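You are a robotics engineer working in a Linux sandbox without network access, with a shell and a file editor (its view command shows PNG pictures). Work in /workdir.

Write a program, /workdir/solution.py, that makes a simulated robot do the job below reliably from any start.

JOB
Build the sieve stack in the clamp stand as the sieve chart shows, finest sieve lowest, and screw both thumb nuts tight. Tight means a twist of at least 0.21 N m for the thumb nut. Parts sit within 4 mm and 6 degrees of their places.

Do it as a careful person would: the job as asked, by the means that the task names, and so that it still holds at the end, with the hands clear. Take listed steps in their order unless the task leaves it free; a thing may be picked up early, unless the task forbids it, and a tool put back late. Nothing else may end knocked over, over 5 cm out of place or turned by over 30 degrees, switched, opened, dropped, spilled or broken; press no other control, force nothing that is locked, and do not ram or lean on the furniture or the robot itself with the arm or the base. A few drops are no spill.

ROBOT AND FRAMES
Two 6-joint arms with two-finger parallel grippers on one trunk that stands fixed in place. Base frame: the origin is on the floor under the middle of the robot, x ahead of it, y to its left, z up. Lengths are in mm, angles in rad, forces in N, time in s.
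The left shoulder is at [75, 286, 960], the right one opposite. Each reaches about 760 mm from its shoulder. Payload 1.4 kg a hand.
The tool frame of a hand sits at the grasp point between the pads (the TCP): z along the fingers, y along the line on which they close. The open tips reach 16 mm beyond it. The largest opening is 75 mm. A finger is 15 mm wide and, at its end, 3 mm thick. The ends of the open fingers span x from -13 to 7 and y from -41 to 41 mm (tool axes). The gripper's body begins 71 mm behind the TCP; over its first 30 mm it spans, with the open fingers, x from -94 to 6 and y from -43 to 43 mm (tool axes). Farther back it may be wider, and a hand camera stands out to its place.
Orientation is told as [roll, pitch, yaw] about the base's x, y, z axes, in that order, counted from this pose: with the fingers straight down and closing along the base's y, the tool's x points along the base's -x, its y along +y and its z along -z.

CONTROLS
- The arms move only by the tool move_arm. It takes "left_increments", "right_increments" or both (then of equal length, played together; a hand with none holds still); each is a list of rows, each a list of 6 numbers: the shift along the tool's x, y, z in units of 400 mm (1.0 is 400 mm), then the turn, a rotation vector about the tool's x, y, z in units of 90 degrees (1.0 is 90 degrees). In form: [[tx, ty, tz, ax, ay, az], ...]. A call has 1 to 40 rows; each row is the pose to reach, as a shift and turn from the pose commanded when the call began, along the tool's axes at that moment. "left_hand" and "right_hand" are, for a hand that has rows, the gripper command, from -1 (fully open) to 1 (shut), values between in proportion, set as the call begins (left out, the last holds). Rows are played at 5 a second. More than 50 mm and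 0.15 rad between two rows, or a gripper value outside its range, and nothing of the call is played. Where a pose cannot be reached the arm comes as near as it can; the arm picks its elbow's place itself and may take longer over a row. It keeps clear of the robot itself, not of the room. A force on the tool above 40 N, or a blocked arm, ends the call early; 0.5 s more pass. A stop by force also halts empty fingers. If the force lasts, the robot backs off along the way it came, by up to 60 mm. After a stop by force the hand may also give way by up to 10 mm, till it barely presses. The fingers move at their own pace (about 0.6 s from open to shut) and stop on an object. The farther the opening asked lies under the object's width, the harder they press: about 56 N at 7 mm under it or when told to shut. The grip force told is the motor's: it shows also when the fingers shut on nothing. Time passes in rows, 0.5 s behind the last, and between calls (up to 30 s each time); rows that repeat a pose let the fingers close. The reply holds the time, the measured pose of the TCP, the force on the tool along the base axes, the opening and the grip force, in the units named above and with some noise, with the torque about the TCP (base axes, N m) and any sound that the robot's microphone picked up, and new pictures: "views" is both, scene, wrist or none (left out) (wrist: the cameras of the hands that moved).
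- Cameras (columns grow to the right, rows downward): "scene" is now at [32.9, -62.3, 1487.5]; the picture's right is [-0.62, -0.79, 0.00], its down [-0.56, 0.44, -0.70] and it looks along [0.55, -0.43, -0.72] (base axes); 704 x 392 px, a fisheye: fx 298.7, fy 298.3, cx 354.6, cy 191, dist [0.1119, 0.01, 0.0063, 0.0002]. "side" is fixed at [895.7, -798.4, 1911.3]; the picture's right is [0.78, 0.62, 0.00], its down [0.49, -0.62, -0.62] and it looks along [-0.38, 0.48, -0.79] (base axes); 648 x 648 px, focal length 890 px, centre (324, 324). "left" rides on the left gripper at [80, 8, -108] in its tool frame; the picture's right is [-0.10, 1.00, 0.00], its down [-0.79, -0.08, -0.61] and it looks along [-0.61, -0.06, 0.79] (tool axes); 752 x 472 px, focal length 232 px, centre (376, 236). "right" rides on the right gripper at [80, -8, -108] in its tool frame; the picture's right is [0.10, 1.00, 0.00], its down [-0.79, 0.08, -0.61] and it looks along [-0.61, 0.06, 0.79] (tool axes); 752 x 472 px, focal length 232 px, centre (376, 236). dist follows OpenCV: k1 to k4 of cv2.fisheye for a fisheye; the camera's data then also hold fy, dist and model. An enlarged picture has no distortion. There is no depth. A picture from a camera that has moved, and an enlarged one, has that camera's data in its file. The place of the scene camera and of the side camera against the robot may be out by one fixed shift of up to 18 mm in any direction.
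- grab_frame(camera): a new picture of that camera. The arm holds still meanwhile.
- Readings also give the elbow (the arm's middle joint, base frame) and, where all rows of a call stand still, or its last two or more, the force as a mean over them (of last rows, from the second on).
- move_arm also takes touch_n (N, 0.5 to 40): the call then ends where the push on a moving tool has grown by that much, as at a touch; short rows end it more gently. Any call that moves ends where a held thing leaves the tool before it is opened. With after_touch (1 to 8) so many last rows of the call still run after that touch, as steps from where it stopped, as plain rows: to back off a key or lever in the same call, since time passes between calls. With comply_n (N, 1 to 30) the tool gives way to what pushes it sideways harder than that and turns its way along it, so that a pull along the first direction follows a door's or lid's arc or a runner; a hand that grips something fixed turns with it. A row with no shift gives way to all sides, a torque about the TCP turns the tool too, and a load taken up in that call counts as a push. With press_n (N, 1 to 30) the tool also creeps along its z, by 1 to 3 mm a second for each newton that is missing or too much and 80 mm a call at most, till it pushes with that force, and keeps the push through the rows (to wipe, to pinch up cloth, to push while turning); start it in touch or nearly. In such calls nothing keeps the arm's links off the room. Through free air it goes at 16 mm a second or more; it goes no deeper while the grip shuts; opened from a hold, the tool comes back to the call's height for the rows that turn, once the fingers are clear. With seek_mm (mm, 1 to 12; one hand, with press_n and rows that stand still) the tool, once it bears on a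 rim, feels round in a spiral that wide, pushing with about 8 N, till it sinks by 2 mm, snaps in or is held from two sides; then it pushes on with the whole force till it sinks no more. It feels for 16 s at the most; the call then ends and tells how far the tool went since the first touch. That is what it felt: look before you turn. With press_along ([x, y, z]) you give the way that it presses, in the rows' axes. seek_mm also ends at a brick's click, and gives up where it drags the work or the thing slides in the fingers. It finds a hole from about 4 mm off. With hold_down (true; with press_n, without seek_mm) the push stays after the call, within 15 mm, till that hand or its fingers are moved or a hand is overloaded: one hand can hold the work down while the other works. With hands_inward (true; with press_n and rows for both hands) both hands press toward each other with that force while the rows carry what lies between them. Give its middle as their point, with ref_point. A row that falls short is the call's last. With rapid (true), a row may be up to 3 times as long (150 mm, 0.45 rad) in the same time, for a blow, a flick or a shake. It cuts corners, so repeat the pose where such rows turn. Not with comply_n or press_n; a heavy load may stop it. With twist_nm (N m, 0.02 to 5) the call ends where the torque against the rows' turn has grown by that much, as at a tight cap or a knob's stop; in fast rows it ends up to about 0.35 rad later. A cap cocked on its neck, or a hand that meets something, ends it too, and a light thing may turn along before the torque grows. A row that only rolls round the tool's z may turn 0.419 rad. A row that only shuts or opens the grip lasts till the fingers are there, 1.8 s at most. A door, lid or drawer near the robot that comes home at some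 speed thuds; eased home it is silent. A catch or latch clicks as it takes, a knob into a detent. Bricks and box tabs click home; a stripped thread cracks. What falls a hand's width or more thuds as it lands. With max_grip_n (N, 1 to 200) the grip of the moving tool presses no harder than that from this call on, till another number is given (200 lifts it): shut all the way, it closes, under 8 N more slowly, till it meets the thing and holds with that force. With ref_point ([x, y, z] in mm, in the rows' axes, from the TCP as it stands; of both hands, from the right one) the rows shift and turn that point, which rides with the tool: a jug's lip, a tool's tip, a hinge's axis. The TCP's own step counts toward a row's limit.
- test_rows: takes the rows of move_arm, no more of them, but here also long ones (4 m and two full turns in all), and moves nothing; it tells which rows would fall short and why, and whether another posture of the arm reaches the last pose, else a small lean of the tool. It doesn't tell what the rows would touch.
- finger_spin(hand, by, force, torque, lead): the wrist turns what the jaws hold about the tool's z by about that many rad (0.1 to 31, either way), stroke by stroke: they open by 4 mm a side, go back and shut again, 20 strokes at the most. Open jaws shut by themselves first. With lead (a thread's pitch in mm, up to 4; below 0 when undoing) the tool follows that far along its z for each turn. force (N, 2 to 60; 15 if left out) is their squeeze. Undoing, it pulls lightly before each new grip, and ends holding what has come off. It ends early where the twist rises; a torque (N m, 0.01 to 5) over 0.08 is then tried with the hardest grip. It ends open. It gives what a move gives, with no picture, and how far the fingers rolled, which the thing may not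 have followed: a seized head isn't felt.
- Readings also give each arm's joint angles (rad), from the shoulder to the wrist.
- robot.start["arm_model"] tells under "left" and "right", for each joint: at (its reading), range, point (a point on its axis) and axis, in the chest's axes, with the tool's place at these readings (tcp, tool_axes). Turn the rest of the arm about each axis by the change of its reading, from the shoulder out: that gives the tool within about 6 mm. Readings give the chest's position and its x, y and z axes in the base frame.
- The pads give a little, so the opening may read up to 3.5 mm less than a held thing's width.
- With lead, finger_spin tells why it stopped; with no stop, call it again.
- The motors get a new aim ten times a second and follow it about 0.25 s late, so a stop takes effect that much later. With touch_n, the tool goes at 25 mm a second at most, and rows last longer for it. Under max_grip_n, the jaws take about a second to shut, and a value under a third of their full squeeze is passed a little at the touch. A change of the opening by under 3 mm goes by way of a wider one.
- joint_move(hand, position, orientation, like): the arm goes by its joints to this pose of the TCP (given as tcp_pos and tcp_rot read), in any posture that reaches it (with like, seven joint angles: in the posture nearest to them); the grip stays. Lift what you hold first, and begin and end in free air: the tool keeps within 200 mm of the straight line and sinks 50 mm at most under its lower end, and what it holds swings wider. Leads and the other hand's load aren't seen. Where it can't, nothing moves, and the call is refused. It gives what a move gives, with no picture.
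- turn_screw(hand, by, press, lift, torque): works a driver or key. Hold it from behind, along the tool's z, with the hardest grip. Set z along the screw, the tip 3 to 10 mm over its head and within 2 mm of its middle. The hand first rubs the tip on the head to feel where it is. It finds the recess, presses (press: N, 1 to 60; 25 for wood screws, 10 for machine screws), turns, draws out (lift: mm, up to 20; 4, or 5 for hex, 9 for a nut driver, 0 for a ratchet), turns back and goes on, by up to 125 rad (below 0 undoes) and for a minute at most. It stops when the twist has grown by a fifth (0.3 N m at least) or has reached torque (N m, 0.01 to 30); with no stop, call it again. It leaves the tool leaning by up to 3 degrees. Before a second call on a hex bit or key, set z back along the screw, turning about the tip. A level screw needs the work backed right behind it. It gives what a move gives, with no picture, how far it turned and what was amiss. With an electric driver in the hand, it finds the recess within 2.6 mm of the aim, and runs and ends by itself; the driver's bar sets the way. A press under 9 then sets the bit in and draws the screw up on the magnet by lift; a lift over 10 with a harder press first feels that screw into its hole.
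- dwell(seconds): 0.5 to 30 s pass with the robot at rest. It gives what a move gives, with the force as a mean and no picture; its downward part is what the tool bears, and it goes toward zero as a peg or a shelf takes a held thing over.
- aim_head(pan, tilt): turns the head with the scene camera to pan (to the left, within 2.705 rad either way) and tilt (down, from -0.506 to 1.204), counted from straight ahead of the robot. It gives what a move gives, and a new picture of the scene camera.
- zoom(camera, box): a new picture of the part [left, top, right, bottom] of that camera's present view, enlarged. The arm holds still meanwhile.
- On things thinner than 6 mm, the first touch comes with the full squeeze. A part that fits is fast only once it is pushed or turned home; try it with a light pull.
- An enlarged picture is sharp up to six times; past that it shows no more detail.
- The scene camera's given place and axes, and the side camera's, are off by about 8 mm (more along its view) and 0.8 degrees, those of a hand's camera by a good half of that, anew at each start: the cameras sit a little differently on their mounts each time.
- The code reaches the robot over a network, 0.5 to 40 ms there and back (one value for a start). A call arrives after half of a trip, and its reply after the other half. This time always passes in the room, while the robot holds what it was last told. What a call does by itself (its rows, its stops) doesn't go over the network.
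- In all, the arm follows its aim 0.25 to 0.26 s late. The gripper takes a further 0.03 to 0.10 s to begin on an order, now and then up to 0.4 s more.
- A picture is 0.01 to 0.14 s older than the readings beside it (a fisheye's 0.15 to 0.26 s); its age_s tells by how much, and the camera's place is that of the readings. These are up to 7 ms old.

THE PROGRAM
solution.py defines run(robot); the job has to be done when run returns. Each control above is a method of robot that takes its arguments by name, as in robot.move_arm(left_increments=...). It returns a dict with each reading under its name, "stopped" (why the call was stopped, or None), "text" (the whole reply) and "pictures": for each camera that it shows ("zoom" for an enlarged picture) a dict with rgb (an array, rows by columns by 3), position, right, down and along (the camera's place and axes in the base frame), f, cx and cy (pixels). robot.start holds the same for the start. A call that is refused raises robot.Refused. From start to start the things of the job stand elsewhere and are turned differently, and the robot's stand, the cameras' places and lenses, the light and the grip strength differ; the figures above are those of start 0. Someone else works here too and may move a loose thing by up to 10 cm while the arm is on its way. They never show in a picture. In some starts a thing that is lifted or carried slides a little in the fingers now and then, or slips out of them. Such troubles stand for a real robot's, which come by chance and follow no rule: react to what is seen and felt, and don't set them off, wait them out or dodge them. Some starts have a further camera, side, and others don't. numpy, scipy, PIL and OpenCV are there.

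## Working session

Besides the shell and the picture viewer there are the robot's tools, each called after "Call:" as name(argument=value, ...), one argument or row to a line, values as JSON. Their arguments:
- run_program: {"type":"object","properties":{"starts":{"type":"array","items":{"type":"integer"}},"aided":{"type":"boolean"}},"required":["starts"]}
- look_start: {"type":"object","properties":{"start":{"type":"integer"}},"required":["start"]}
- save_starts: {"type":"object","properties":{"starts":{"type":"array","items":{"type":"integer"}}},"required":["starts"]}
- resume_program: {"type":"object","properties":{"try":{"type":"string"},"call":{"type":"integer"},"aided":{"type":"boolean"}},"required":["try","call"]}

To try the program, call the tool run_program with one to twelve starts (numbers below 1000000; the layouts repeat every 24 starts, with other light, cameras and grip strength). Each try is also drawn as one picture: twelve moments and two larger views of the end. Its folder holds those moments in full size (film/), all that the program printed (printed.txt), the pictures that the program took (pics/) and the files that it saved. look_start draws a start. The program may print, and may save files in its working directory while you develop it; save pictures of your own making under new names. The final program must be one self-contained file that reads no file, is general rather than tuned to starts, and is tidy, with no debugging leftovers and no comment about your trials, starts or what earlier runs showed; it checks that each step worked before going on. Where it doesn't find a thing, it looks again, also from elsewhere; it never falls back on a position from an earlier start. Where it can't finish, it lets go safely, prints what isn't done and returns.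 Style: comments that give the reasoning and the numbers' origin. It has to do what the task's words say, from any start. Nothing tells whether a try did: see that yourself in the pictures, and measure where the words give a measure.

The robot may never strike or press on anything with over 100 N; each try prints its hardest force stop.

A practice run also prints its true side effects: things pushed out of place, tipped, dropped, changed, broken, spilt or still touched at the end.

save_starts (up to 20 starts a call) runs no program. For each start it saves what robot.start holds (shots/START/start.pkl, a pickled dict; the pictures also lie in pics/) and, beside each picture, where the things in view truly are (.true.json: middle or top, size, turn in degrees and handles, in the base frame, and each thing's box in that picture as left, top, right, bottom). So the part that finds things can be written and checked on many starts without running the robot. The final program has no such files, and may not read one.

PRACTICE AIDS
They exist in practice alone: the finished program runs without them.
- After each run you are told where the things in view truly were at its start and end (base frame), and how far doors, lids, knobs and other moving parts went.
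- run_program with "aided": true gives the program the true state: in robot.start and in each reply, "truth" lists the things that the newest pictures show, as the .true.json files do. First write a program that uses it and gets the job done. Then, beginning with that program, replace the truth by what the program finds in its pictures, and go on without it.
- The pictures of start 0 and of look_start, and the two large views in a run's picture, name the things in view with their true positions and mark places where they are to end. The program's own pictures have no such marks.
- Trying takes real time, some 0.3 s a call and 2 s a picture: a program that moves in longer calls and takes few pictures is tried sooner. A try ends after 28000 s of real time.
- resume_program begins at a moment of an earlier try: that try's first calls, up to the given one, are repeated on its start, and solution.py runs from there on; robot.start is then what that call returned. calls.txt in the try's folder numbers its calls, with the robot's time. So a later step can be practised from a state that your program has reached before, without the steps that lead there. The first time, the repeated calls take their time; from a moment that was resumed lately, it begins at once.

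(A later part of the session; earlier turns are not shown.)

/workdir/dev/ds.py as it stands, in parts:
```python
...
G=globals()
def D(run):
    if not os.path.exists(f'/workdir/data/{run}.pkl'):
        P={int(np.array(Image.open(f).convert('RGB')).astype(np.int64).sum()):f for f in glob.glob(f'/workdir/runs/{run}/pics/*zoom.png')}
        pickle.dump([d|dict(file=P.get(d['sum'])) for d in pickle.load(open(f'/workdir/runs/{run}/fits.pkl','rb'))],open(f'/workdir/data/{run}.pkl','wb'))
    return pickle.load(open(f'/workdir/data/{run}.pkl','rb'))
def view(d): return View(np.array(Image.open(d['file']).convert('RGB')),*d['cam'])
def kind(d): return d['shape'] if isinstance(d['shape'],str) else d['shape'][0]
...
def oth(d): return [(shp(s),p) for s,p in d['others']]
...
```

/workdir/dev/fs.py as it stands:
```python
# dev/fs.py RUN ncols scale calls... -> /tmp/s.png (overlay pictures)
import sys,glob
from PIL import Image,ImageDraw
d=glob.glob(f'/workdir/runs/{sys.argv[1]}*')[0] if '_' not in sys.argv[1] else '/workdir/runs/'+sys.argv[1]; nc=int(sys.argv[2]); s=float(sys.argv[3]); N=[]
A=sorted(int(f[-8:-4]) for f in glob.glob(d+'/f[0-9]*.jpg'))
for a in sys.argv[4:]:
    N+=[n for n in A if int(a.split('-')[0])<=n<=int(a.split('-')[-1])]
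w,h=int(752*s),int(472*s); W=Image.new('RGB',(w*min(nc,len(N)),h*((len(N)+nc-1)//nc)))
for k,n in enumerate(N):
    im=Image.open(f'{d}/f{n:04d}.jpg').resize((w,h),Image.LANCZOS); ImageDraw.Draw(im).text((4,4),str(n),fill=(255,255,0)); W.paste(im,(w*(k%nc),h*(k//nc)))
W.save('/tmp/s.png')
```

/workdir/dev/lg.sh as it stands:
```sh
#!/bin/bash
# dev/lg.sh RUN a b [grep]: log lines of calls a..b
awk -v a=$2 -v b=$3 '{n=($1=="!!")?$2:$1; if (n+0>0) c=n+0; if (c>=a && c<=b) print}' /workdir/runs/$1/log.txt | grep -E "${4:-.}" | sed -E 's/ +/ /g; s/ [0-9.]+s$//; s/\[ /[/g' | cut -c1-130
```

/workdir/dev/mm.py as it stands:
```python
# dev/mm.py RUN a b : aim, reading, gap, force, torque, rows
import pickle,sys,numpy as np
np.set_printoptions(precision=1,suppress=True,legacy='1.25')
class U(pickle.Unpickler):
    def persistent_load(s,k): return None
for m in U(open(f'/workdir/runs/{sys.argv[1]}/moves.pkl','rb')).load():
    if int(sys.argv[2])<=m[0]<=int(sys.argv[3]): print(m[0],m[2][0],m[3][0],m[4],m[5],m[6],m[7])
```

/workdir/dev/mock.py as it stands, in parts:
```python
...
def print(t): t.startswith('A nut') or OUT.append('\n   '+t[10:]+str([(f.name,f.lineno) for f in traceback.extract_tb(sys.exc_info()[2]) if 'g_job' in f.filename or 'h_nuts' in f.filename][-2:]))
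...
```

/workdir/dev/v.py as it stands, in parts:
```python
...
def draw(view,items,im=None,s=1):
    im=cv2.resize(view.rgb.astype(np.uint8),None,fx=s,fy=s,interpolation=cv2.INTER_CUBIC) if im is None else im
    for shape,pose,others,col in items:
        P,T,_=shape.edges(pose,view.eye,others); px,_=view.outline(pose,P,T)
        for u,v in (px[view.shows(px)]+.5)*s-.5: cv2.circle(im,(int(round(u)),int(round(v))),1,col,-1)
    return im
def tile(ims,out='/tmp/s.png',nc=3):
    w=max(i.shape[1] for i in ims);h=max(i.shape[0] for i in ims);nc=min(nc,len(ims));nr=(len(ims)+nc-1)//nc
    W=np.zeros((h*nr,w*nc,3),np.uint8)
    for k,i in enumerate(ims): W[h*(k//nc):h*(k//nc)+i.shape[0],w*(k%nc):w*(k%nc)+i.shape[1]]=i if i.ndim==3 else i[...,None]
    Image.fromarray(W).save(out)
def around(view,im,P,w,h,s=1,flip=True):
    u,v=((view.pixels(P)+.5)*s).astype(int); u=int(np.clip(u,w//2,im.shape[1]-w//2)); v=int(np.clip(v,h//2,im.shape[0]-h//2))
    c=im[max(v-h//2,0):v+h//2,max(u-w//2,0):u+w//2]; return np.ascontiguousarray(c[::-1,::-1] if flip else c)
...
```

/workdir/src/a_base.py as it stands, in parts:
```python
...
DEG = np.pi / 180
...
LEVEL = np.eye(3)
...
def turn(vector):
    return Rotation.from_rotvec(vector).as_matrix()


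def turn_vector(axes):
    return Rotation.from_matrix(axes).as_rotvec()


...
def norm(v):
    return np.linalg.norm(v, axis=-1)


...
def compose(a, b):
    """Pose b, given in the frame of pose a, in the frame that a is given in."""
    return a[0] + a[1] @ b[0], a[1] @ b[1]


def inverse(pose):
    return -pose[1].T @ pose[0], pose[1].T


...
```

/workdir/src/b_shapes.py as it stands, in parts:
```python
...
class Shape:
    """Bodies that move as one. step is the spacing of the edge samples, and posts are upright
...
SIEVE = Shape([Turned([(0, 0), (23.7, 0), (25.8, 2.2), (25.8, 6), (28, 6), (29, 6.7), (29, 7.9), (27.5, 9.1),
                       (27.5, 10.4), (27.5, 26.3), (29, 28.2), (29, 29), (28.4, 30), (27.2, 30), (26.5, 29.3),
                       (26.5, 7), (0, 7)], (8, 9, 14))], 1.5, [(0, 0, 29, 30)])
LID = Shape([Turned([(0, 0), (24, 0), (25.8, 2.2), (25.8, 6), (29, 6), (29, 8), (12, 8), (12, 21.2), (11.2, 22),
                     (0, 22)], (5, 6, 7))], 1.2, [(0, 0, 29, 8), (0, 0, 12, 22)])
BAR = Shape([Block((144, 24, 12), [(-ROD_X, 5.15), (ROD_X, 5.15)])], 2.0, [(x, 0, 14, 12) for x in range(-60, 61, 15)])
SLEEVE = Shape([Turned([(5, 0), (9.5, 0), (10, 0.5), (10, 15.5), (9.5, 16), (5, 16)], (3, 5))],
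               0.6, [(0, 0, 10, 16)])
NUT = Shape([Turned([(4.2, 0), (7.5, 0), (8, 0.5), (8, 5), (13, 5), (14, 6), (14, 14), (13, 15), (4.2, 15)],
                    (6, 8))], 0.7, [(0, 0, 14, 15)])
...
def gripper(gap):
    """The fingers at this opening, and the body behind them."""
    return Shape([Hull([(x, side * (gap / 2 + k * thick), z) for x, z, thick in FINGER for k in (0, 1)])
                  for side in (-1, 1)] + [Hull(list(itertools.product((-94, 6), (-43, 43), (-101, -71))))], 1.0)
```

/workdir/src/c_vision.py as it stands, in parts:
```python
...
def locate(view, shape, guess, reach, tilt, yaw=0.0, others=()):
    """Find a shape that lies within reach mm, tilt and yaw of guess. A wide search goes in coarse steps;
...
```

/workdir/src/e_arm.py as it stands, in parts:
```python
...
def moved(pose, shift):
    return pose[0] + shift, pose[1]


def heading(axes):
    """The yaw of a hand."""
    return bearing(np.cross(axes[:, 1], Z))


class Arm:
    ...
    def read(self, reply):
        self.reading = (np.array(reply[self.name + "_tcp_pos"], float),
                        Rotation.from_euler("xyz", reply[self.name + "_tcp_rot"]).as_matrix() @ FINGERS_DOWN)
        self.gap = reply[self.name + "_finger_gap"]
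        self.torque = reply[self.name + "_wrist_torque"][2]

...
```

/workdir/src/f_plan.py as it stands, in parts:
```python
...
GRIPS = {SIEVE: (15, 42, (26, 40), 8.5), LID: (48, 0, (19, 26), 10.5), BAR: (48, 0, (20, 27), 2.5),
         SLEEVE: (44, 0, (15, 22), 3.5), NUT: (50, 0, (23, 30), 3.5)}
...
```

```bash
cd /workdir && python3 dev/mm.py 031_start51 1050 1067 2>&1 | tail -20; dev/lg.sh 036_start55 395 500 'miss|lowered|PICK|SLEEVE' | cut -c1-90;  dev/lg.sh 036_start55 600 1300 'h [0-9-]|rehearsed|checkpoint|survey|tight|!!' | sed 's/ nut None st None//' | paste - - 
```

```text
1051 [ 350.6 -179.1  792.6] [ 350.7 -179.2  791.9] 50.1 [0.3, -0.4, 1.5] [-0.01, 0.06, -0.02] 5
1053 [ 350.6 -179.1  792.6] [ 350.8 -179.   791.9] 26.0 [0.7, 0.3, 0.6] [0.02, 0.04, -0.01] 3
1055 [ 351.7 -179.3  837.2] [ 352.8 -178.9  839. ] 0.0 [0.4, -0.9, 0.7] [0.03, 0.07, 0.03] 2
1056 [ 350.5 -177.2  833.3] [ 352.9 -179.5  834.2] 0.0 [-0.8, 1.4, 1.8] [-0.02, -0.01, -0.02] 2
1057 [ 351.5 -179.1  828.1] [ 352.1 -178.9  828.7] 0.0 [-0.1, 0.2, 1.3] [0.0, 0.04, -0.01] 2
1058 [ 349.9 -176.6  822.2] [ 351.6 -179.8  823.9] 0.0 [0.3, -0.1, 2.5] [-0.07, 0.03, -0.01] 2
1059 [ 350.1 -177.4  816. ] [ 350.8 -178.9  816.6] 0.0 [-1.9, -0.9, 0.5] [-0.02, 0.01, -0.01] 2
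1060 [ 349.8 -176.8  810.4] [ 352.6 -178.1  811.1] 0.0 [-0.6, 0.6, 0.6] [-0.07, 0.04, 0.03] 2
1061 [ 349.3 -177.8  804.7] [ 351.4 -178.4  805.5] 0.0 [0.4, -0.8, 1.7] [-0.04, 0.03, -0.01] 2
1062 [ 349.8 -176.9  799.9] [ 353.1 -177.7  801.9] 0.0 [-1.7, 0.0, 1.5] [0.01, 0.01, 0.04] 2
1063 [ 349.  -177.9  793.5] [ 356.8 -176.5  799.1] 0.0 [-1.8, -0.1, 5.4] [-0.05, 0.03, -0.03] 2
1064 [ 347.7 -178.   787.1] [ 361.8 -174.8  798.8] 0.0 [-3.0, -1.5, 6.2] [0.05, -0.03, -0.05] 3
1065 [ 358.9 -174.7  797.6] [ 363.  -174.   800.2] 0.0 [-0.4, 0.5, -1.6] [-0.03, -0.06, -0.02] 2
1066 [ 358.9 -174.7  797.6] [ 364.4 -174.2  801.5] 3.4 [-1.1, -1.0, 2.8] [0.01, 0.0, 0.01] 3
1067 [ 359.7 -174.9  845.1] [ 363.8 -174.9  847.3] 3.4 [0.3, -0.2, -2.7] [0.02, 0.0, 0.03] 5
 396 SLEEVE r3 s0.61 d [-0.3 -0.8 -0. ] a [0.2 -0. 0. ]
 396 miss [7.8 -1. 30.9] lean 2.5 gap 18.9 
 399 SLEEVE r3 s0.66 d [0.4 0.8 0. ] a [0.2 -0.1 -0. ]
 399 miss [9. -0.4 39.5] lean 2.3 gap 18.9 
 402 SLEEVE r3 s0.64 d [0.1 -0.9 -0.1] a [-0.1 0.3 -0. ]
 402 miss [0.1 0.9 31.3] lean 0.7 gap 18.9 
 405 lowered [7.6 -1.4 27. ] cmd [-1.8 0.2 -5.4]
 407 SLEEVE r3 s0.60 d [0.2 0.8 0.1] a [0.1 -0.2 -0. ]
 407 miss [6.7 -0.1 31.6] lean 2.9 gap 18.9 
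 410 SLEEVE r3 s0.63 d [-0.3 0.1 0. ] a [-0. -0.1 0. ]
 410 miss [2.7 0.9 36.5] lean 2.1 gap 18.9 
 415 SLEEVE r3 s0.66 d [0.4 -0.2 -0.1] a [0. 0.3 0. ]
 415 miss [-0.4 -1.6 32.2] lean 0.6 gap 18.9 
 421 SLEEVE r3 s0.61 d [-0.2 0.1 -0. ] a [0. 0.1 0. ]
 421 miss [-0.6 2. 34.5] lean 0.4 gap 18.9 
 427 SLEEVE r3 s0.61 d [-0.3 0.1 0.2] a [-0.5 -1.2 0. ]
 427 miss [-0.2 0.6 34.1] lean 1.1 gap 18.9 
 433 lowered [4.8 -1.3 5.2] cmd [-6.6 0.7 -4.8]
 435 SLEEVE r3 s0.58 d [0.3 -0.9 -0.2] a [0.6 1.1 -0. ]
 435 miss [8.7 -3. 7.4] lean 0.3 gap 18.9 
 438 SLEEVE r3 s0.66 d [3.8 -1.3 -0.3] a [-0.6 -1.9 -0. ]
 438 miss [12.9 -5. 38.4] lean 1.1 gap 18.9 
 441 SLEEVE r3 s0.61 d [-2.5 1.4 0.4] a [0.4 1.7 0. ]
 441 miss [-2. 0.5 33.1] lean 2.1 gap 18.9 
 447 SLEEVE r3 s0.63 d [-0.9 0.5 -0. ] a [0.2 -0. -0. ]
 447 miss [-1.4 0.8 32.9] lean 0.5 gap 18.9 
 450 SLEEVE r3 s0.67 d [-0.8 0.5 0.1] a [-0.2 -0.4 -0. ]
 450 miss [-0.9 0.7 33.6] lean 0.4 gap 18.9 
 453 lowered [4.2 -0.3 28.2] cmd [-1.5 0.6 -3.6]
 455 SLEEVE r3 s0.61 d [0.2 -0.1 -0. ] a [0.2 0.2 -0. ]
 455 miss [-3.9 2.1 30.4] lean 2.8 gap 18.9 
 468 lowered [4.9 -4.2 22.1] cmd [-1.8 1.1 -4.5]
488 t=661 PICK sleeve [498.3 -234.8 781.5] right tilt 38 yaw 8/55 ease 18
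 491 SLEEVE r25 s0.71 d [8. 1.3 -5.1] a [-0.6 0.9 0. ]
 493 SLEEVE r7 s0.70 d [-0.9 0.8 0.7] a [-1. 1.3 0. ]
 495 SLEEVE r5 s0.67 d [1.1 1. -0.2] a [-0.8 1.2 -0. ]
 500 SLEEVE r6 s0.74 d [-0.7 -0.5 0.4] a [-0.5 1.7 -0. ]
== checkpoint 607 t 823 wall 890	== checkpoint 641 t 864 wall 937
 662 rehearsed right [81.5 60.1 38.7 17.3 -4.1 -25.5] [0.03, 0.0, 0.02, 0.02, 0.03, 0.04]	 665 h 7.02 [0.8 -0.6 -0.4]
 672 h 6.70 [-1.1 -0. 0.5]	 679 h 6.46 [0.1 0. -1.6]
 686 h 6.15 [0. 0.1 -1.1]	 693 h 5.75 [0.1 -0.8 -0.5]
 700 h 5.41 [-0.2 0.5 -0. ]	 707 h 5.16 [-0.2 0.2 -0.5]
 714 h 4.83 [0.7 0.5 -0.1]	 721 h 4.46 [-0.8 -0.4 -0.4]
 728 h 4.20 [0.2 0.5 0.3]	 735 h 3.90 [-0.5 -0.6 -0.9]
 742 h 3.55 [0.3 -0.1 -1. ]	 749 h 3.20 [-0.4 0.7 -0.9]
 756 h 2.97 [0.6 -0.2 -0.2]	 763 h 2.61 [-0. 0.5 -0.7]
 770 h 2.31 [0.2 -0.6 -0.5]	 777 h 1.92 [-1.7 0.9 -1.1]
 784 h 1.61 [0.6 -0.1 0.4]	 791 h 1.28 [-0.7 0.3 -0.5]
 798 h 0.92 [1.1 0.1 -0.5]	 805 h 0.67 [-0.4 0.2 0.1]
 812 h 0.30 [0.1 -0.5 -0.9]	== checkpoint 820 t 1267 wall 1458
 841 rehearsed left [36.5 12.1 -12.3 -36.7 -61.1 -85.5] [0.02, 0.05, 0.06, 0.02, 0.03, 0.02]	 844 h 7.04 [-1. -0.6 0.5]
 851 h 6.85 [-0. -0.5 -0.1]	 858 h 6.50 [1. -0.5 -0.5]
 865 h 6.13 [0.4 -0.5 -0.5]	 872 h 5.74 [0.4 0.4 -0.6]
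 879 h 5.41 [0.5 0.5 -0.4]	 886 h 4.99 [0.8 0.1 -1.3]
 893 h 4.63 [-0. 0.9 -0.8]	 900 h 4.31 [1.2 -0.6 0.1]
 907 h 3.97 [-0.3 -0.3 0. ]	 914 h 3.59 [0.7 -0.4 0.1]
 !! 917 stopped in row 5 (left hand): the held thing left the tool; the commanded pose is now the measured one []	 921 h 3.62 [-1.3 -1.1 -0.6]
 928 h 3.33 [0.6 -0.6 0.3]	 935 h 2.96 [-0.2 0.2 -1. ]
 942 h 2.63 [0.6 -0.4 -0.9]	 949 h 2.24 [0.4 -0.4 0.1]
 956 h 1.98 [-0. 0.7 -0.6]	 963 h 1.61 [0.4 0.1 -1.4]
 !! 966 stopped in row 12 (left hand): the held thing left the tool; the commanded pose is now the measured one []	 970 h 1.44 [-1.4 -0.5 -0.4]
 977 h 1.17 [-0.7 -0.2 -0.9]	 984 h 0.75 [0.8 -0.5 -0.9]
 991 h 0.36 [0.2 -0.3 -0.5]	 998 h -0.02 [0.7 0.6 -0.2]
 1031 h -0.30 [6.3 2.7 -1.3]	 1064 h -0.41 [9.1 5.7 -1.2]
 1097 h -0.39 [11.9 5.5 -1.2]	A nut is tight at 0.53 N m.
== checkpoint 1119 t 1825 wall 2511	 1137 survey 0 of 0 bench 781.5 [573.6 76.7 781.5]
== checkpoint 1137 t 1858 wall 2562	 1162 rehearsed left [24.1 0.7 -22.7 -46.1 -69.5 -92.9] [0.01, 0.01, 0.01, 0.03, 0.0, 0.04]
 1165 h 0.13 [0.2 0.7 -0.3]	 1198 h -0.04 [0.3 0.5 -1.5]
A nut is tight at 0.68 N m.	== checkpoint 1223 t 1980 wall 2809
 1241 survey 0 of 0 bench 781.5 [574. 76.6 781.5]	== checkpoint 1241 t 2015 wall 2859
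```

```bash
cd /workdir && python3 dev/mm.py 036_start55 996 1036 | cut -c1-120; python3 dev/mm.py 036_start55 1098 1116; dev/lg.sh 036_start55 990 1119 'ASM' | cut -c1-90
```

```text
996 [ 563.1  112.8 1025.5] [ 567.1  113.4 1028.7] 46.6 [-2.7, 3.2, -1.5] [-0.04, -0.02, -0.05] 23
997 [ 565.5  111.7 1024.4] [ 563.9  116.6 1021.6] 46.6 [2.8, -2.7, 0.2] [0.01, -0.02, 0.01] 3
999 [ 566.   112.1 1024.2] [ 565.3  116.2 1022.5] 46.6 [0.7, -2.4, -0.5] [0.02, 0.04, 0.02] 2
1000 [ 566.   112.1 1024.2] [ 565.   116.3 1022.5] 26.7 [0.0, -1.6, 0.1] [-0.06, -0.15, 0.02] 1
1001 [ 566.   112.1 1004.2] [ 565.9  117.  1018.9] 26.7 [-2.2, -3.9, 10.4] [0.26, 0.35, -0.02] 3
1002 [ 565.5  112.  1005.2] [ 565.9  117.4 1019.8] 26.7 [-3.1, -4.6, 9.7] [0.38, 0.22, 0.06] 3
1003 [ 565.   111.9 1006.2] [ 565.5  117.3 1020.8] 26.7 [-2.7, -3.3, 7.6] [0.33, 0.13, 0.04] 3
1004 [ 564.5  111.8 1007.1] [ 565.9  117.5 1021.4] 26.7 [-3.9, -3.2, 9.0] [0.24, 0.31, 0.06] 3
1005 [ 564.   111.8 1008.1] [ 565.8  117.5 1022.2] 26.7 [-3.5, -2.3, 8.5] [0.21, 0.27, 0.08] 3
1006 [ 563.6  111.7 1009. ] [ 566.7  117.7 1023.4] 26.7 [-2.8, -1.0, 7.2] [0.22, 0.19, 0.05] 3
1007 [ 563.3  111.9 1009.4] [ 566.1  117.8 1023.4] 26.7 [-2.7, -0.8, 8.1] [0.2, 0.2, 0.06] 3
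1008 [ 563.   112.1 1009.8] [ 567.6  118.1 1024.5] 26.7 [-2.0, -1.0, 6.6] [0.19, 0.23, 0.08] 3
1009 [ 562.7  112.3 1010.2] [ 567.3  118.1 1025. ] 26.7 [-1.4, -0.3, 5.4] [0.06, 0.14, 0.06] 3
1010 [ 562.4  112.5 1010.6] [ 566.9  118.3 1025.3] 26.7 [-2.3, 0.3, 5.9] [-0.06, 0.26, 0.03] 3
1011 [ 562.1  112.7 1011. ] [ 567.8  117.3 1025.7] 26.7 [-1.9, 1.5, 4.9] [-0.02, 0.2, 0.09] 3
1012 [ 561.9  113.3 1009.2] [ 567.6  117.2 1025.7] 26.7 [-1.6, 0.8, 4.8] [-0.12, 0.22, 0.06] 3
1013 [ 561.7  113.9 1007.5] [ 568.1  117.  1025.7] 26.7 [-2.2, 1.6, 5.5] [-0.16, 0.2, 0.07] 3
1014 [ 561.5  114.4 1005.7] [ 567.4  117.5 1025.4] 26.7 [-4.9, 1.9, 3.5] [-0.35, -0.02, 0.04] 3
1015 [ 561.3  115.  1003.9] [ 567.6  117.7 1024.9] 26.7 [-6.4, 3.5, 5.9] [-0.33, 0.19, 0.08] 3
1016 [ 561.1  115.6 1002.2] [ 568.4  118.2 1024.6] 26.7 [-7.1, 4.2, 6.4] [-0.45, 0.14, 0.04] 3
1017 [ 561.1  116.  1002.1] [ 567.9  119.  1024.2] 26.7 [-5.6, 4.3, 5.7] [-0.49, 0.09, 0.02] 3
1018 [ 561.1  116.4 1001.9] [ 568.9  120.  1023.4] 26.7 [-5.7, 4.3, 5.6] [-0.46, 0.11, 0.01] 3
1019 [ 561.1  116.8 1001.8] [ 569.1  120.7 1023. ] 26.7 [-4.9, 5.0, 7.1] [-0.38, 0.28, 0.06] 3
1020 [ 561.1  117.2 1001.6] [ 569.1  121.1 1022.7] 26.7 [-2.3, 3.6, 7.0] [-0.41, 0.37, 0.07] 3
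1021 [ 561.1  117.6 1001.5] [ 569.1  121.1 1022.2] 26.7 [-1.6, 3.8, 7.3] [-0.44, 0.47, 0.08] 3
1022 [ 561.1  117.8 1001.2] [ 569.1  121.8 1021.8] 26.7 [-0.2, 3.5, 8.3] [-0.45, 0.5, 0.08] 3
1023 [ 561.2  118.1 1000.9] [ 568.9  121.6 1021.4] 26.7 [-0.2, 3.5, 9.4] [-0.37, 0.65, 0.07] 3
1024 [ 561.3  118.3 1000.6] [ 567.5  121.8 1020.9] 26.7 [-0.5, 4.1, 10.5] [-0.31, 0.59, 0.05] 3
1025 [ 561.3  118.5 1000.3] [ 567.8  122.  1020.6] 26.8 [-0.4, 4.7, 9.7] [-0.29, 0.55, 0.06] 3
1026 [ 561.4  118.7 1000. ] [ 566.2  122.2 1019.9] 26.8 [-0.3, 4.5, 11.3] [0.09, 0.48, 0.02] 3
1027 [ 561.4  118.7 1020. ] [ 567.3  123.2 1023.1] 26.8 [-1.4, -0.2, -0.1] [-0.21, 0.02, -0.02] 3
1028 [ 561.4  118.7 1020. ] [ 563.3  122.  1021.1] 45.7 [-3.5, -1.3, -1.1] [0.0, -0.03, 0.03] 3
1029 [ 563.5  113.1 1025.3] [ 566.   114.  1027.3] 45.7 [-2.9, 2.4, -1.3] [-0.03, 0.0, -0.04] 23
1030 [ 566.   112.1 1024.2] [ 565.   116.4 1022.1] 45.7 [2.8, -2.7, 0.3] [0.03, 0.01, 0.02] 3
1032 [ 569.7  113.7 1023.5] [ 568.1  118.1 1023.1] 45.7 [0.4, -1.1, -0.3] [0.04, 0.0, 0.04] 2
1033 [ 569.7  113.7 1023.5] [ 569.8  116.7 1025.2] 26.9 [0.7, -2.2, 2.4] [-0.02, 0.07, -0.02] 1
1034 [ 569.7  113.7 1003.5] [ 570.8  118.7 1021.8] 26.9 [-2.4, -4.3, 12.2] [0.35, 0.5, -0.03] 3
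1035 [ 569.2  113.6 1004.4] [ 570.2  119.2 1023.2] 26.9 [-0.8, -4.1, 11.1] [0.52, 0.22, 0.05] 3
1036 [ 568.8  113.5 1005.4] [ 570.2  118.6 1023.7] 26.9 [-2.6, -3.4, 9.9] [0.5, 0.16, 0.06] 3
1098 [ 582.3  120.4 1022. ] [ 579.2  125.  1024.4] 46.3 [-3.0, 1.6, -0.2] [0.03, -0.01, 0.03] 2
1099 [ 582.3  120.4 1022. ] [ 582.1  121.4 1025. ] 26.1 [-0.2, -1.0, 0.4] [0.12, 0.2, 0.07] 1
1100 [ 582.3  120.4 1002. ] [ 583.8  122.3 1021.5] 26.3 [-1.4, -4.7, 11.6] [0.36, 0.51, -0.05] 3
1101 [ 581.9  120.3 1003. ] [ 583.9  122.9 1022.4] 26.3 [-0.3, -5.3, 11.4] [0.39, 0.53, 0.13] 3
1102 [ 581.4  120.3 1003.9] [ 583.2  122.6 1023.1] 26.3 [-4.3, -3.4, 7.1] [0.35, 0.12, 0.1] 3
1103 [ 580.9  120.2 1004.9] [ 582.9  123.  1023.9] 26.3 [-4.8, -3.3, 9.6] [0.27, 0.23, 0.13] 3
1104 [ 580.4  120.1 1005.8] [ 582.4  123.8 1024.7] 26.3 [-2.7, -1.7, 8.7] [0.16, 0.3, 0.2] 3
1105 [ 579.9  120.  1006.8] [ 582.3  125.2 1025.2] 26.3 [-3.5, -2.1, 8.0] [0.12, 0.32, 0.17] 3
1106 [ 579.6  120.2 1007.2] [ 584.   125.3 1026. ] 26.3 [-2.8, -1.0, 7.1] [0.15, 0.24, 0.19] 3
1107 [ 579.4  120.4 1007.6] [ 584.1  125.4 1026.5] 26.3 [-3.1, -2.0, 5.7] [0.14, 0.22, 0.17] 3
1108 [ 579.1  120.7 1008. ] [ 584.4  125.9 1026.9] 26.3 [-2.9, -1.8, 7.1] [0.06, 0.19, 0.15] 3
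1109 [ 578.8  120.9 1008.4] [ 584.   126.4 1027.1] 26.4 [-1.8, 0.5, 5.5] [-0.05, 0.2, 0.2] 3
1110 [ 578.5  121.1 1008.8] [ 584.3  126.8 1027.5] 26.4 [-2.0, 0.5, 4.9] [-0.03, 0.17, 0.23] 3
1111 [ 578.3  121.6 1007. ] [ 585.1  125.9 1027.9] 26.4 [-2.0, 0.1, 6.8] [-0.11, 0.19, 0.19] 3
1112 [ 578.1  122.2 1005.2] [ 585.1  126.4 1027.5] 26.4 [-1.3, 1.1, 5.8] [-0.19, 0.22, 0.22] 3
1113 [ 577.9  122.8 1003.5] [ 584.8  126.9 1027.4] 26.4 [-4.5, 1.5, 5.0] [-0.33, 0.02, 0.15] 3
1114 [ 577.7  123.4 1001.7] [ 586.1  128.4 1026.9] 26.3 [-5.7, 1.0, 5.3] [-0.16, 0.1, 0.56] 3
1115 [ 577.7  123.4 1021.7] [ 582.9  129.1 1030. ] 26.3 [-1.0, 0.2, 0.6] [-0.13, -0.27, 0.36] 3
1116 [ 577.7  123.4 1021.7] [ 579.   127.4 1024.2] 46.2 [0.2, 0.4, -1.0] [-0.03, -0.04, 0.05] 3
 991 ASM r10 s0.70 d [-0.9 -1. 0.3] a [-0. -0. -0.2] top [2.3 -0.1]
 998 ASM r10 s0.70 d [-0.3 -0.2 -0.1] a [0. -0.1 -0.1] top [2.5 -0.2]
 1031 ASM r10 s0.69 d [3.3 0.6 -0.1] a [-0.3 -0. -3. ] top [2.5 -0. ]
 1064 ASM r10 s0.69 d [1.8 3. 0.1] a [-0.2 0. -2.7] top [2.3 0.3]
 1097 ASM r10 s0.53 d [3.4 0.3 -0. ] a [-0.8 -0.8 -3.3] top [2. 1.1]
 1097 ASM r26 s0.70 d [2.4 2. -0.3] a [-0. 0.2 -6.2] top [2.2 0.4]
```

```bash
cd /workdir && dev/lg.sh 036_start55 360 457 'ASM|PICK|held' | cut -c1-90; python3 dev/fs.py 036_start55 2 1 401 426 434 437
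```

```text
 365 ASM r7 s0.71 d [-0.2 -0.5 -1.8] a [0.1 -0.1 -0.2] top [2.1 -0.4]
 369 ASM r12 s0.75 d [-1.7 -3.6 1. ] a [-0. -0.1 -0.3] top [2.3 -0.5]
369 t=536 PICK sleeve [491.3 -226.6 781.5] left tilt 52 yaw -51/-19 ease 7
 held gap 19.1 hold [10.7 0.7 13.6] offset [4.8 -10.8 2.7] skew [2. 1.6 -0.3]
 382 ASM r20 s0.73 d [1.2 1.8 -0.3] a [0.3 -0.2 -0.3] top [2.5 -0.7]
 386 ASM r7 s0.72 d [0.9 2. -1.2] a [0. -0.1 0.1] top [2. -0.8]
 390 ASM r7 s0.72 d [0.4 0.6 0.9] a [0. -0.1 0.1] top [2. -0.7]
 395 ASM r7 s0.70 d [-0.5 -0.9 -0.2] a [0. 0.1 -0.1] top [1.9 -0.6]
 398 ASM r7 s0.71 d [-0.3 -0.4 -0.6] a [-0. -0. -0.1] top [1.9 -0.6]
 401 ASM r7 s0.72 d [-0.8 -1.6 1. ] a [-0.2 -0. -0.2] top [1.9 -0.6]
 406 ASM r7 s0.70 d [0.1 0.1 -0.9] a [0.1 0.1 -0. ] top [1.8 -0.6]
 409 ASM r7 s0.71 d [-0.1 -0. -0.2] a [0. 0. 0.] top [1.8 -0.6]
 414 ASM r7 s0.72 d [1. 0.9 1.6] a [-0.2 -0.1 0.1] top [1.7 -0.6]
 420 ASM r7 s0.72 d [-0.5 0.2 -1.5] a [0.2 0.1 0. ] top [1.7 -0.5]
 426 ASM r7 s0.72 d [0.5 0.1 0.2] a [-0.1 -0. -0. ] top [1.7 -0.5]
 434 ASM r7 s0.68 d [-0.9 0. 1.3] a [-0. -0.1 0. ] top [1.7 -0.4]
 437 ASM r7 s0.71 d [1. 0.4 -2. ] a [0. 0.1 -0.1] top [1.6 -0.5]
 440 ASM r7 s0.71 d [0.3 0.5 1.5] a [-0.1 -0.1 0.1] top [1.6 -0.5]
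 446 ASM r7 s0.72 d [-0.4 -1.1 -0. ] a [0.1 -0.1 -0.1] top [1.7 -0.5]
 449 ASM r7 s0.71 d [0.1 0.2 -0.6] a [-0. 0.1 0.1] top [1.8 -0.5]
 454 ASM r7 s0.71 d [4.2 -0.8 0.6] a [0.1 1.4 -0.2] top [1.8 -0.5]
```

View /tmp/s.png

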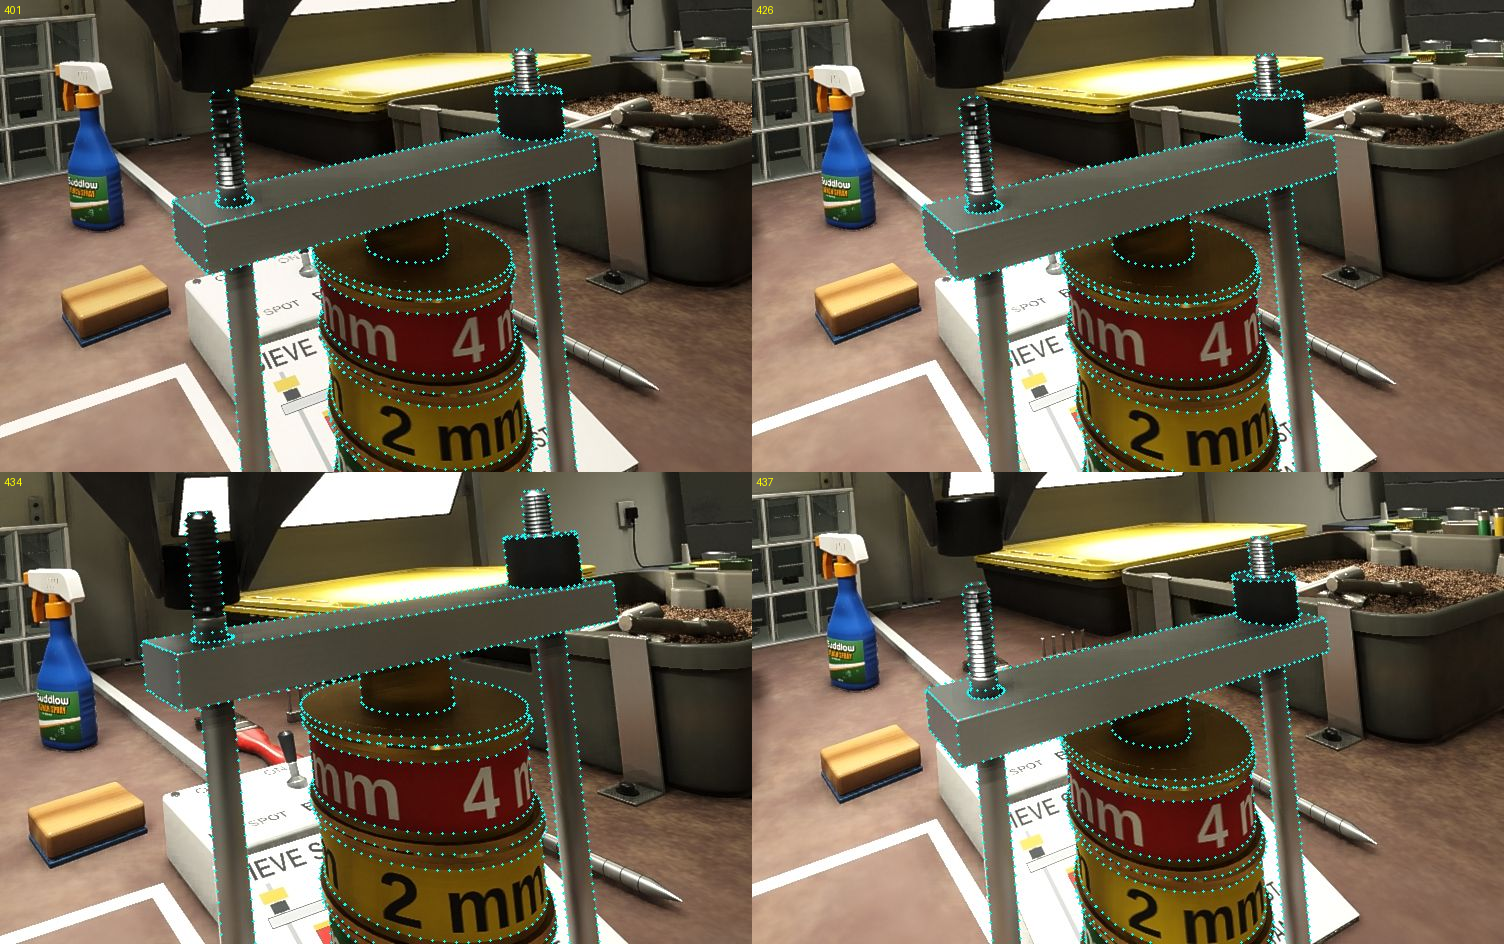

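```bash
cd /workdir && export OMP_NUM_THREADS=1 OPENBLAS_NUM_THREADS=1; cat > /tmp/a.py <<'E'
exec(open('/workdir/dev/ds.py').read())
np.set_printoptions(precision=1,suppress=True,legacy='1.25')
ims=[]
for run,ns in (('036_start55',(376,377,380,383,402,427,435,438,441)),):
  for d in D(run):
    if 370<d['n']<460 and kind(d)=='SLEEVE':
        g=[(s,p) for s,p in d['others'] if not isinstance(s,str) and s[0]=='GRIPPER'][0]
        h=compose(inverse(g[1]),d['pose']); e=d['cam'][0]; c=d['pose'][0]+d['pose'][1]@(8*Z)
        print(d['n'],f"r{d['reach']} s{d['support']:.2f} f{d['cam'][2]:.0f} gap {abs(g[0][1]):.1f}",(c-g[1][0])@g[1][1],f'dist {norm(c-e):.1f}', f'pitch {np.arctan2(-h[1][0,2],-h[1][2,2])/DEG:.1f}',(e-g[1][0])@g[1][1])
    if d['n'] in ns and kind(d)=='SLEEVE':
        v=view(d); v.rgb=(255*(v.rgb/255.)**.55)
        im=draw(v,[(Shape(SLEEVE.bodies,1.5),d['pose'],oth(d),(0,255,255))],s=1.3)
        ims.append(around(v,im,d['pose'][0]+8*Z,370,370,1.3))
tile(ims[:8],nc=4)
E
python3 /tmp/a.py; grep FINGERT runs/036_start55/log.txt
```

```text
372 r25 s0.89 f877 gap 43.9 [44.3  1.5 50.4] dist 169.8 pitch 52.4 [  83.7   12.1 -114.5]
374 r7 s0.78 f1387 gap 43.9 [24.7  1.3 30.9] dist 157.2 pitch 52.1 [  83.7   12.1 -114.5]
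376 r5 s0.66 f1396 gap 43.9 [ 4.6  0.3 13.8] dist 151.1 pitch 52.3 [  83.7   12.1 -114.5]
380 r6 s0.60 f1387 gap 19.1 [4.2 0.7 8.8] dist 147.1 pitch 53.7 [  83.7   12.1 -114.5]
383 r5 s0.65 f1396 gap 18.9 [4.4 0.7 8.6] dist 146.8 pitch 54.0 [  83.7   12.1 -114.5]
387 r3 s0.68 f1396 gap 18.9 [4.4 0.7 8.7] dist 146.9 pitch 53.9 [  83.7   12.1 -114.5]
391 r3 s0.63 f1396 gap 18.9 [4.4 0.7 8.6] dist 146.8 pitch 53.8 [  83.7   12.1 -114.5]
396 r3 s0.61 f1396 gap 18.9 [ 4.4 -0.1  8.6] dist 146.9 pitch 53.9 [  83.7   12.1 -114.5]
399 r3 s0.66 f1385 gap 18.9 [4.4 0.7 8.7] dist 146.9 pitch 53.8 [  83.7   12.1 -114.5]
402 r3 s0.64 f1396 gap 18.9 [ 4.2 -0.1  9.1] dist 147.4 pitch 54.0 [  83.7   12.1 -114.5]
407 r3 s0.60 f1396 gap 18.9 [4.2 0.7 9. ] dist 147.3 pitch 53.9 [  83.7   12.1 -114.5]
410 r3 s0.63 f1396 gap 18.9 [4.3 0.7 8.7] dist 147.0 pitch 53.8 [  83.7   12.1 -114.5]
415 r3 s0.66 f1396 gap 18.9 [4.2 0.6 9.1] dist 147.4 pitch 54.1 [  83.7   12.1 -114.5]
421 r3 s0.61 f1396 gap 18.9 [4.3 0.7 9. ] dist 147.2 pitch 54.2 [  83.7   12.1 -114.5]
427 r3 s0.61 f1396 gap 18.9 [4.4 0.7 8.5] dist 146.8 pitch 52.9 [  83.7   12.1 -114.5]
435 r3 s0.58 f1396 gap 18.9 [ 4.1 -0.1  9.2] dist 147.6 pitch 54.1 [  83.7   12.1 -114.5]
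438 r3 s0.66 f1396 gap 18.9 [ 2.1 -0.1 12.4] dist 151.3 pitch 52.2 [  83.7   12.1 -114.5]
441 r3 s0.61 f1387 gap 18.9 [ 3.4  0.5 10.1] dist 148.7 pitch 53.9 [  83.7   12.1 -114.5]
447 r3 s0.63 f1396 gap 18.9 [4.  0.6 9.3] dist 147.7 pitch 54.0 [  83.7   12.1 -114.5]
450 r3 s0.67 f1396 gap 18.9 [4.5 0.7 8.4] dist 146.6 pitch 53.5 [  83.7   12.1 -114.5]
455 r3 s0.61 f1396 gap 18.9 [4.4 0.7 8.6] dist 146.9 pitch 53.8 [  83.7   12.1 -114.5]
  13 FINGERTIPS r20 s0.95 d [ 5.7  0.8 -6.2] a [-0.  -0.2  0.1]  0.2s
  18 FINGERTIPS r20 s0.85 d [-1.4  2.8 -3.8] a [ 0.1 -0.   0. ]  0.3s
```

View /tmp/s.png

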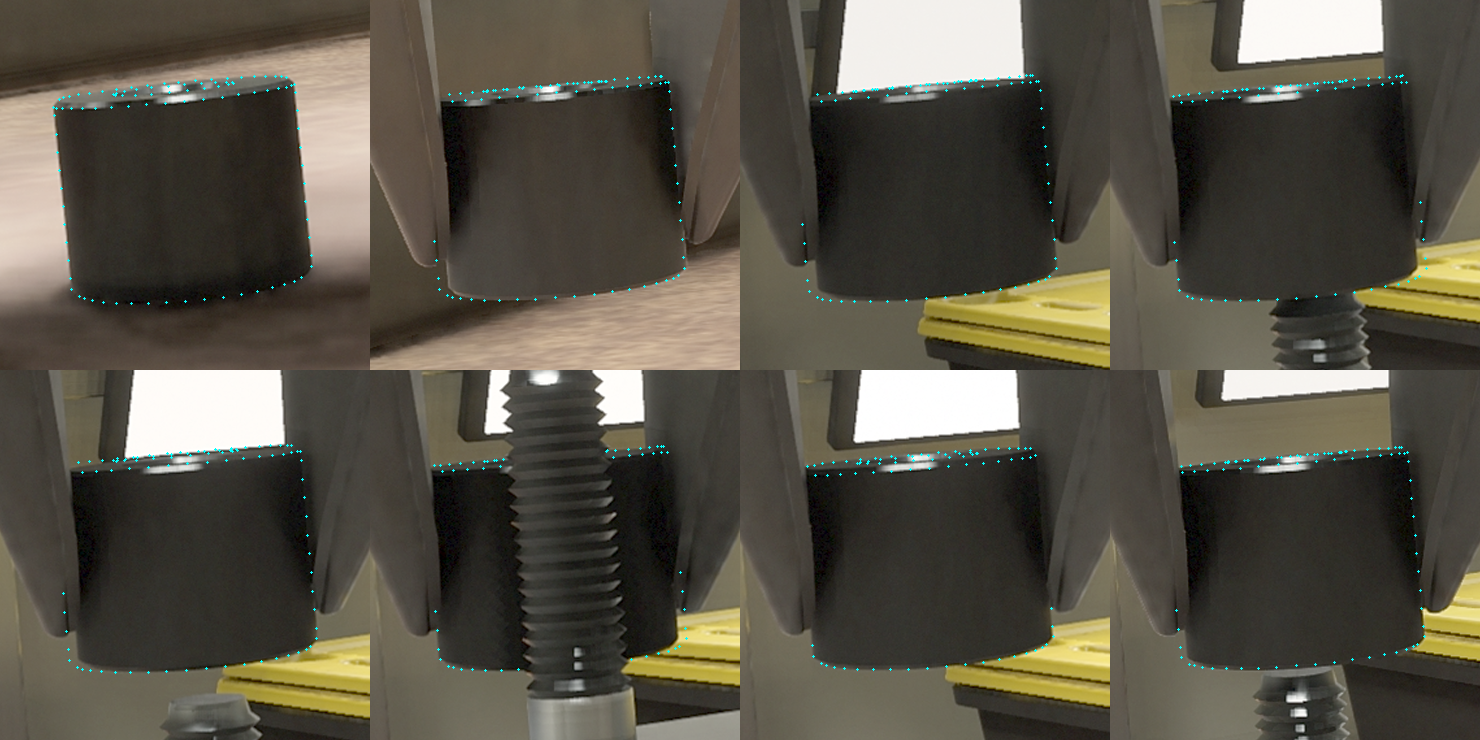

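```bash
cd /workdir && export OMP_NUM_THREADS=1 OPENBLAS_NUM_THREADS=1; cat > /tmp/a.py <<'E'
exec(open('/workdir/dev/ds.py').read())
np.set_printoptions(precision=2,suppress=True,legacy='1.25')
S={};F={}
for run in ('034_start53','034_start50','036_start52','036_start55'):
  for d in D(run):
    k=kind(d)
    if k in('SIEVE','NUT','LID','BAR','SLEEVE') and len(d['others'])==2 and d['reach'] in (3,5,6):
        g=d['others'][0]; lo,hi=GRIPS[G[k]][2]
        if not lo<abs(g[0][1])<hi: continue
        h=compose(inverse(g[1]),d['pose']); c=h[0]+h[1]@(Z*dict(SIEVE=29,LID=15,BAR=6,NUT=10,SLEEVE=8)[k])
        S.setdefault(k,[]).append((c[1],h[1][1,2]/DEG,h[1][1,0]/DEG))
        if d['reach']==6:
            R=turn(-Z*heading(g[1][1])); F.setdefault(k,[]).append(np.r_[R@(d['pose'][0]-d['guess'][0]),R@turn_vector(d['pose'][1]@d['guess'][1].T)/DEG])
for k in S: print(k,len(S[k]),'y,roll,yaw rms',np.sqrt(np.mean(np.square(S[k]),0)),'max',np.abs(S[k]).max(0),'\n   first: mean',np.mean(F[k],0),'sd',np.std(F[k],0),'max',np.abs(F[k]).max(0))
E
python3 /tmp/a.py
```

```text
SIEVE 180 y,roll,yaw rms [0.26 0.9  0.21] max [0.78 2.54 0.55] 
   first: mean [ 2.64 -0.22  0.6  -0.14 -1.73  0.  ] sd [1.89 1.22 0.66 0.91 1.47 0.  ] max [7.6  2.6  2.2  2.59 6.33 0.  ]
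LID 24 y,roll,yaw rms [0.09 1.14 0.17] max [0.16 1.83 0.28] 
   first: mean [ 0.84 -0.64  0.28 -0.7   0.78 -0.  ] sd [0.42 0.64 0.65 1.29 0.92 0.  ] max [1.45 1.54 0.92 2.04 2.32 0.  ]
BAR 52 y,roll,yaw rms [0.14 0.65 0.2 ] max [0.41 1.86 0.48] 
   first: mean [-1.   -0.13  0.26 -0.06  0.04  0.02] sd [1.16 0.64 0.86 0.48 1.08 0.15] max [3.38 1.74 1.52 0.8  1.83 0.27]
SLEEVE 105 y,roll,yaw rms [0.59 1.33 0.31] max [3.11 4.82 0.71] 
   first: mean [-0.51 -0.33  1.23 -0.06  0.56  0.  ] sd [0.56 0.94 1.39 0.81 0.88 0.  ] max [1.62 2.21 5.27 2.03 1.96 0.  ]
NUT 25 y,roll,yaw rms [0.09 0.24 0.11] max [0.16 0.41 0.14] 
   first: mean [ 1.05 -0.05 -0.14 -0.16  0.39  0.  ] sd [0.74 0.44 0.58 0.11 0.53 0.  ] max [1.83 0.68 0.78 0.28 1.11 0.  ]
```

```bash
cd /workdir && export OMP_NUM_THREADS=1 OPENBLAS_NUM_THREADS=1; cat > /tmp/a.py <<'E'
exec(open('/workdir/dev/ds.py').read())
np.set_printoptions(precision=1,suppress=True,legacy='1.25',linewidth=220)
rng=np.random.default_rng(0)
for run in ('034_start53','034_start50','036_start52','036_start55','031_start51'):
  rows=[]
  def flush():
    if rows: 
        R=np.array(rows); print(run,n0,'bench',round(b,1),'n',len(R)); 
        for k in range(R.shape[1]): print('     ',np.sort(R[:,k,0]-b)[np.linspace(0,len(R)-1,min(len(R),12)).astype(int)],round(R[:,k,1].min(),2))
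    rows.clear()
  for d in D(run):
    if kind(d)=='SLEEVE' and d['cam'][2]>1000 and d.get('file'):
        g=d['others'][0]; e=d['cam'][0]; dist=lambda p:norm(p[0]+p[1]@(8*Z)-e); gap=abs(g[0][1])
        if gap>30: flush(); b=dist(d['pose']); n0=d['n']; continue
        v=view(d)
        for _ in range(2):
            guess=moved(d['guess'],rng.normal(0,1,3)); r=[]
            for dg,dz in ((0,0),(3,0),(3,1)):
                f=locate(v,SLEEVE,guess,4,3*DEG,0,[(gripper(gap-dg),compose(g[1],(dz*Z,LEVEL)))]+oth(d)[1:]); r.append((dist(f.pose),f.support))
            rows.append(r)
  flush()
E
python3 /tmp/a.py
```

```text
034_start53 418 bench 138.8 n 2
      [0.7 0.7] 0.73
      [0.7 0.7] 0.77
      [0.7 0.7] 0.77
034_start53 507 bench 139.0 n 2
      [-0.8 -0.8] 0.73
      [-0.8 -0.8] 0.76
      [-0.8 -0.8] 0.76
034_start53 543 bench 144.7 n 2
      [-3.1 -3.1] 0.69
      [-3.1 -3.1] 0.71
      [-3.1 -3.1] 0.71
034_start50 381 bench 129.4 n 2
      [1.8 1.8] 0.68
      [1.8 1.8] 0.7
      [1.8 1.8] 0.7
034_start50 408 bench 130.9 n 2
      [-1.7 -1.7] 0.77
      [-1.7 -1.6] 0.78
      [-1.7 -1.6] 0.78
034_start50 501 bench 131.2 n 2
      [-0.9 -0.9] 0.74
      [-0.9 -0.9] 0.77
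      [-0.9 -0.9] 0.77
036_start52 394 bench 140.3 n 10
      [-1.8 -1.7 -1.5 -1.5 -1.5 -1.4 -1.2 -1.2 -1.1 -1.1] 0.61
      [-1.8 -1.8 -1.5 -1.5 -1.5 -1.4 -1.2 -1.2 -1.2 -1.1] 0.62
      [-1.8 -1.8 -1.5 -1.5 -1.5 -1.4 -1.2 -1.2 -1.2 -1.1] 0.62
036_start55 344 bench 151.1 n 10
      [-2.3 -2.3 -2.1 -2.1 -2.1 -2.  -1.9 -1.8 -1.8 -1.7] 0.71
      [-2.3 -2.3 -2.2 -2.1 -2.1 -2.  -1.8 -1.8 -1.8 -1.7] 0.73
      [-2.3 -2.3 -2.2 -2.1 -2.1 -2.  -1.8 -1.8 -1.8 -1.7] 0.73
036_start55 376 bench 151.1 n 36
      [-7.8 -4.4 -4.3 -4.2 -4.2 -4.2 -4.1 -3.9 -3.5 -3.4 -3.   0.4] 0.39
      [-5.  -4.3 -4.2 -4.2 -4.1 -4.  -4.  -3.8 -3.6 -3.5 -3.4 -2.9] 0.43
      [-5.  -4.3 -4.2 -4.2 -4.1 -4.  -4.  -3.8 -3.6 -3.5 -3.4 -2.9] 0.43
036_start55 495 bench 144.9 n 2
      [-1.2 -1.2] 0.74
      [-1.2 -1.2] 0.78
      [-1.2 -1.2] 0.78
036_start55 522 bench 149.4 n 20
      [-0.9 -0.9 -0.8 -0.7 -0.7 -0.7 -0.7 -0.6 -0.6 -0.6 -0.6 -0.5] 0.67
      [-0.9 -0.9 -0.8 -0.7 -0.7 -0.7 -0.6 -0.6 -0.6 -0.6 -0.5 -0.5] 0.7
      [-0.9 -0.9 -0.8 -0.7 -0.7 -0.7 -0.6 -0.6 -0.6 -0.6 -0.5 -0.5] 0.7
031_start51 568 bench 149.7 n 2
      [0.  0.1] 0.69
      [-0.   0.1] 0.7
      [-0.   0.1] 0.7
031_start51 601 bench 144.0 n 2
      [-0.6 -0.5] 0.8
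      [-0.5 -0.5] 0.83
      [-0.5 -0.5] 0.83
031_start51 706 bench 143.5 n 2
      [-0.3 -0.3] 0.76
      [-0.3 -0.3] 0.79
      [-0.3 -0.3] 0.79
031_start51 777 bench 143.8 n 2
      [-0.1 -0.1] 0.74
      [-0.2 -0.1] 0.77
      [-0.2 -0.1] 0.77
```

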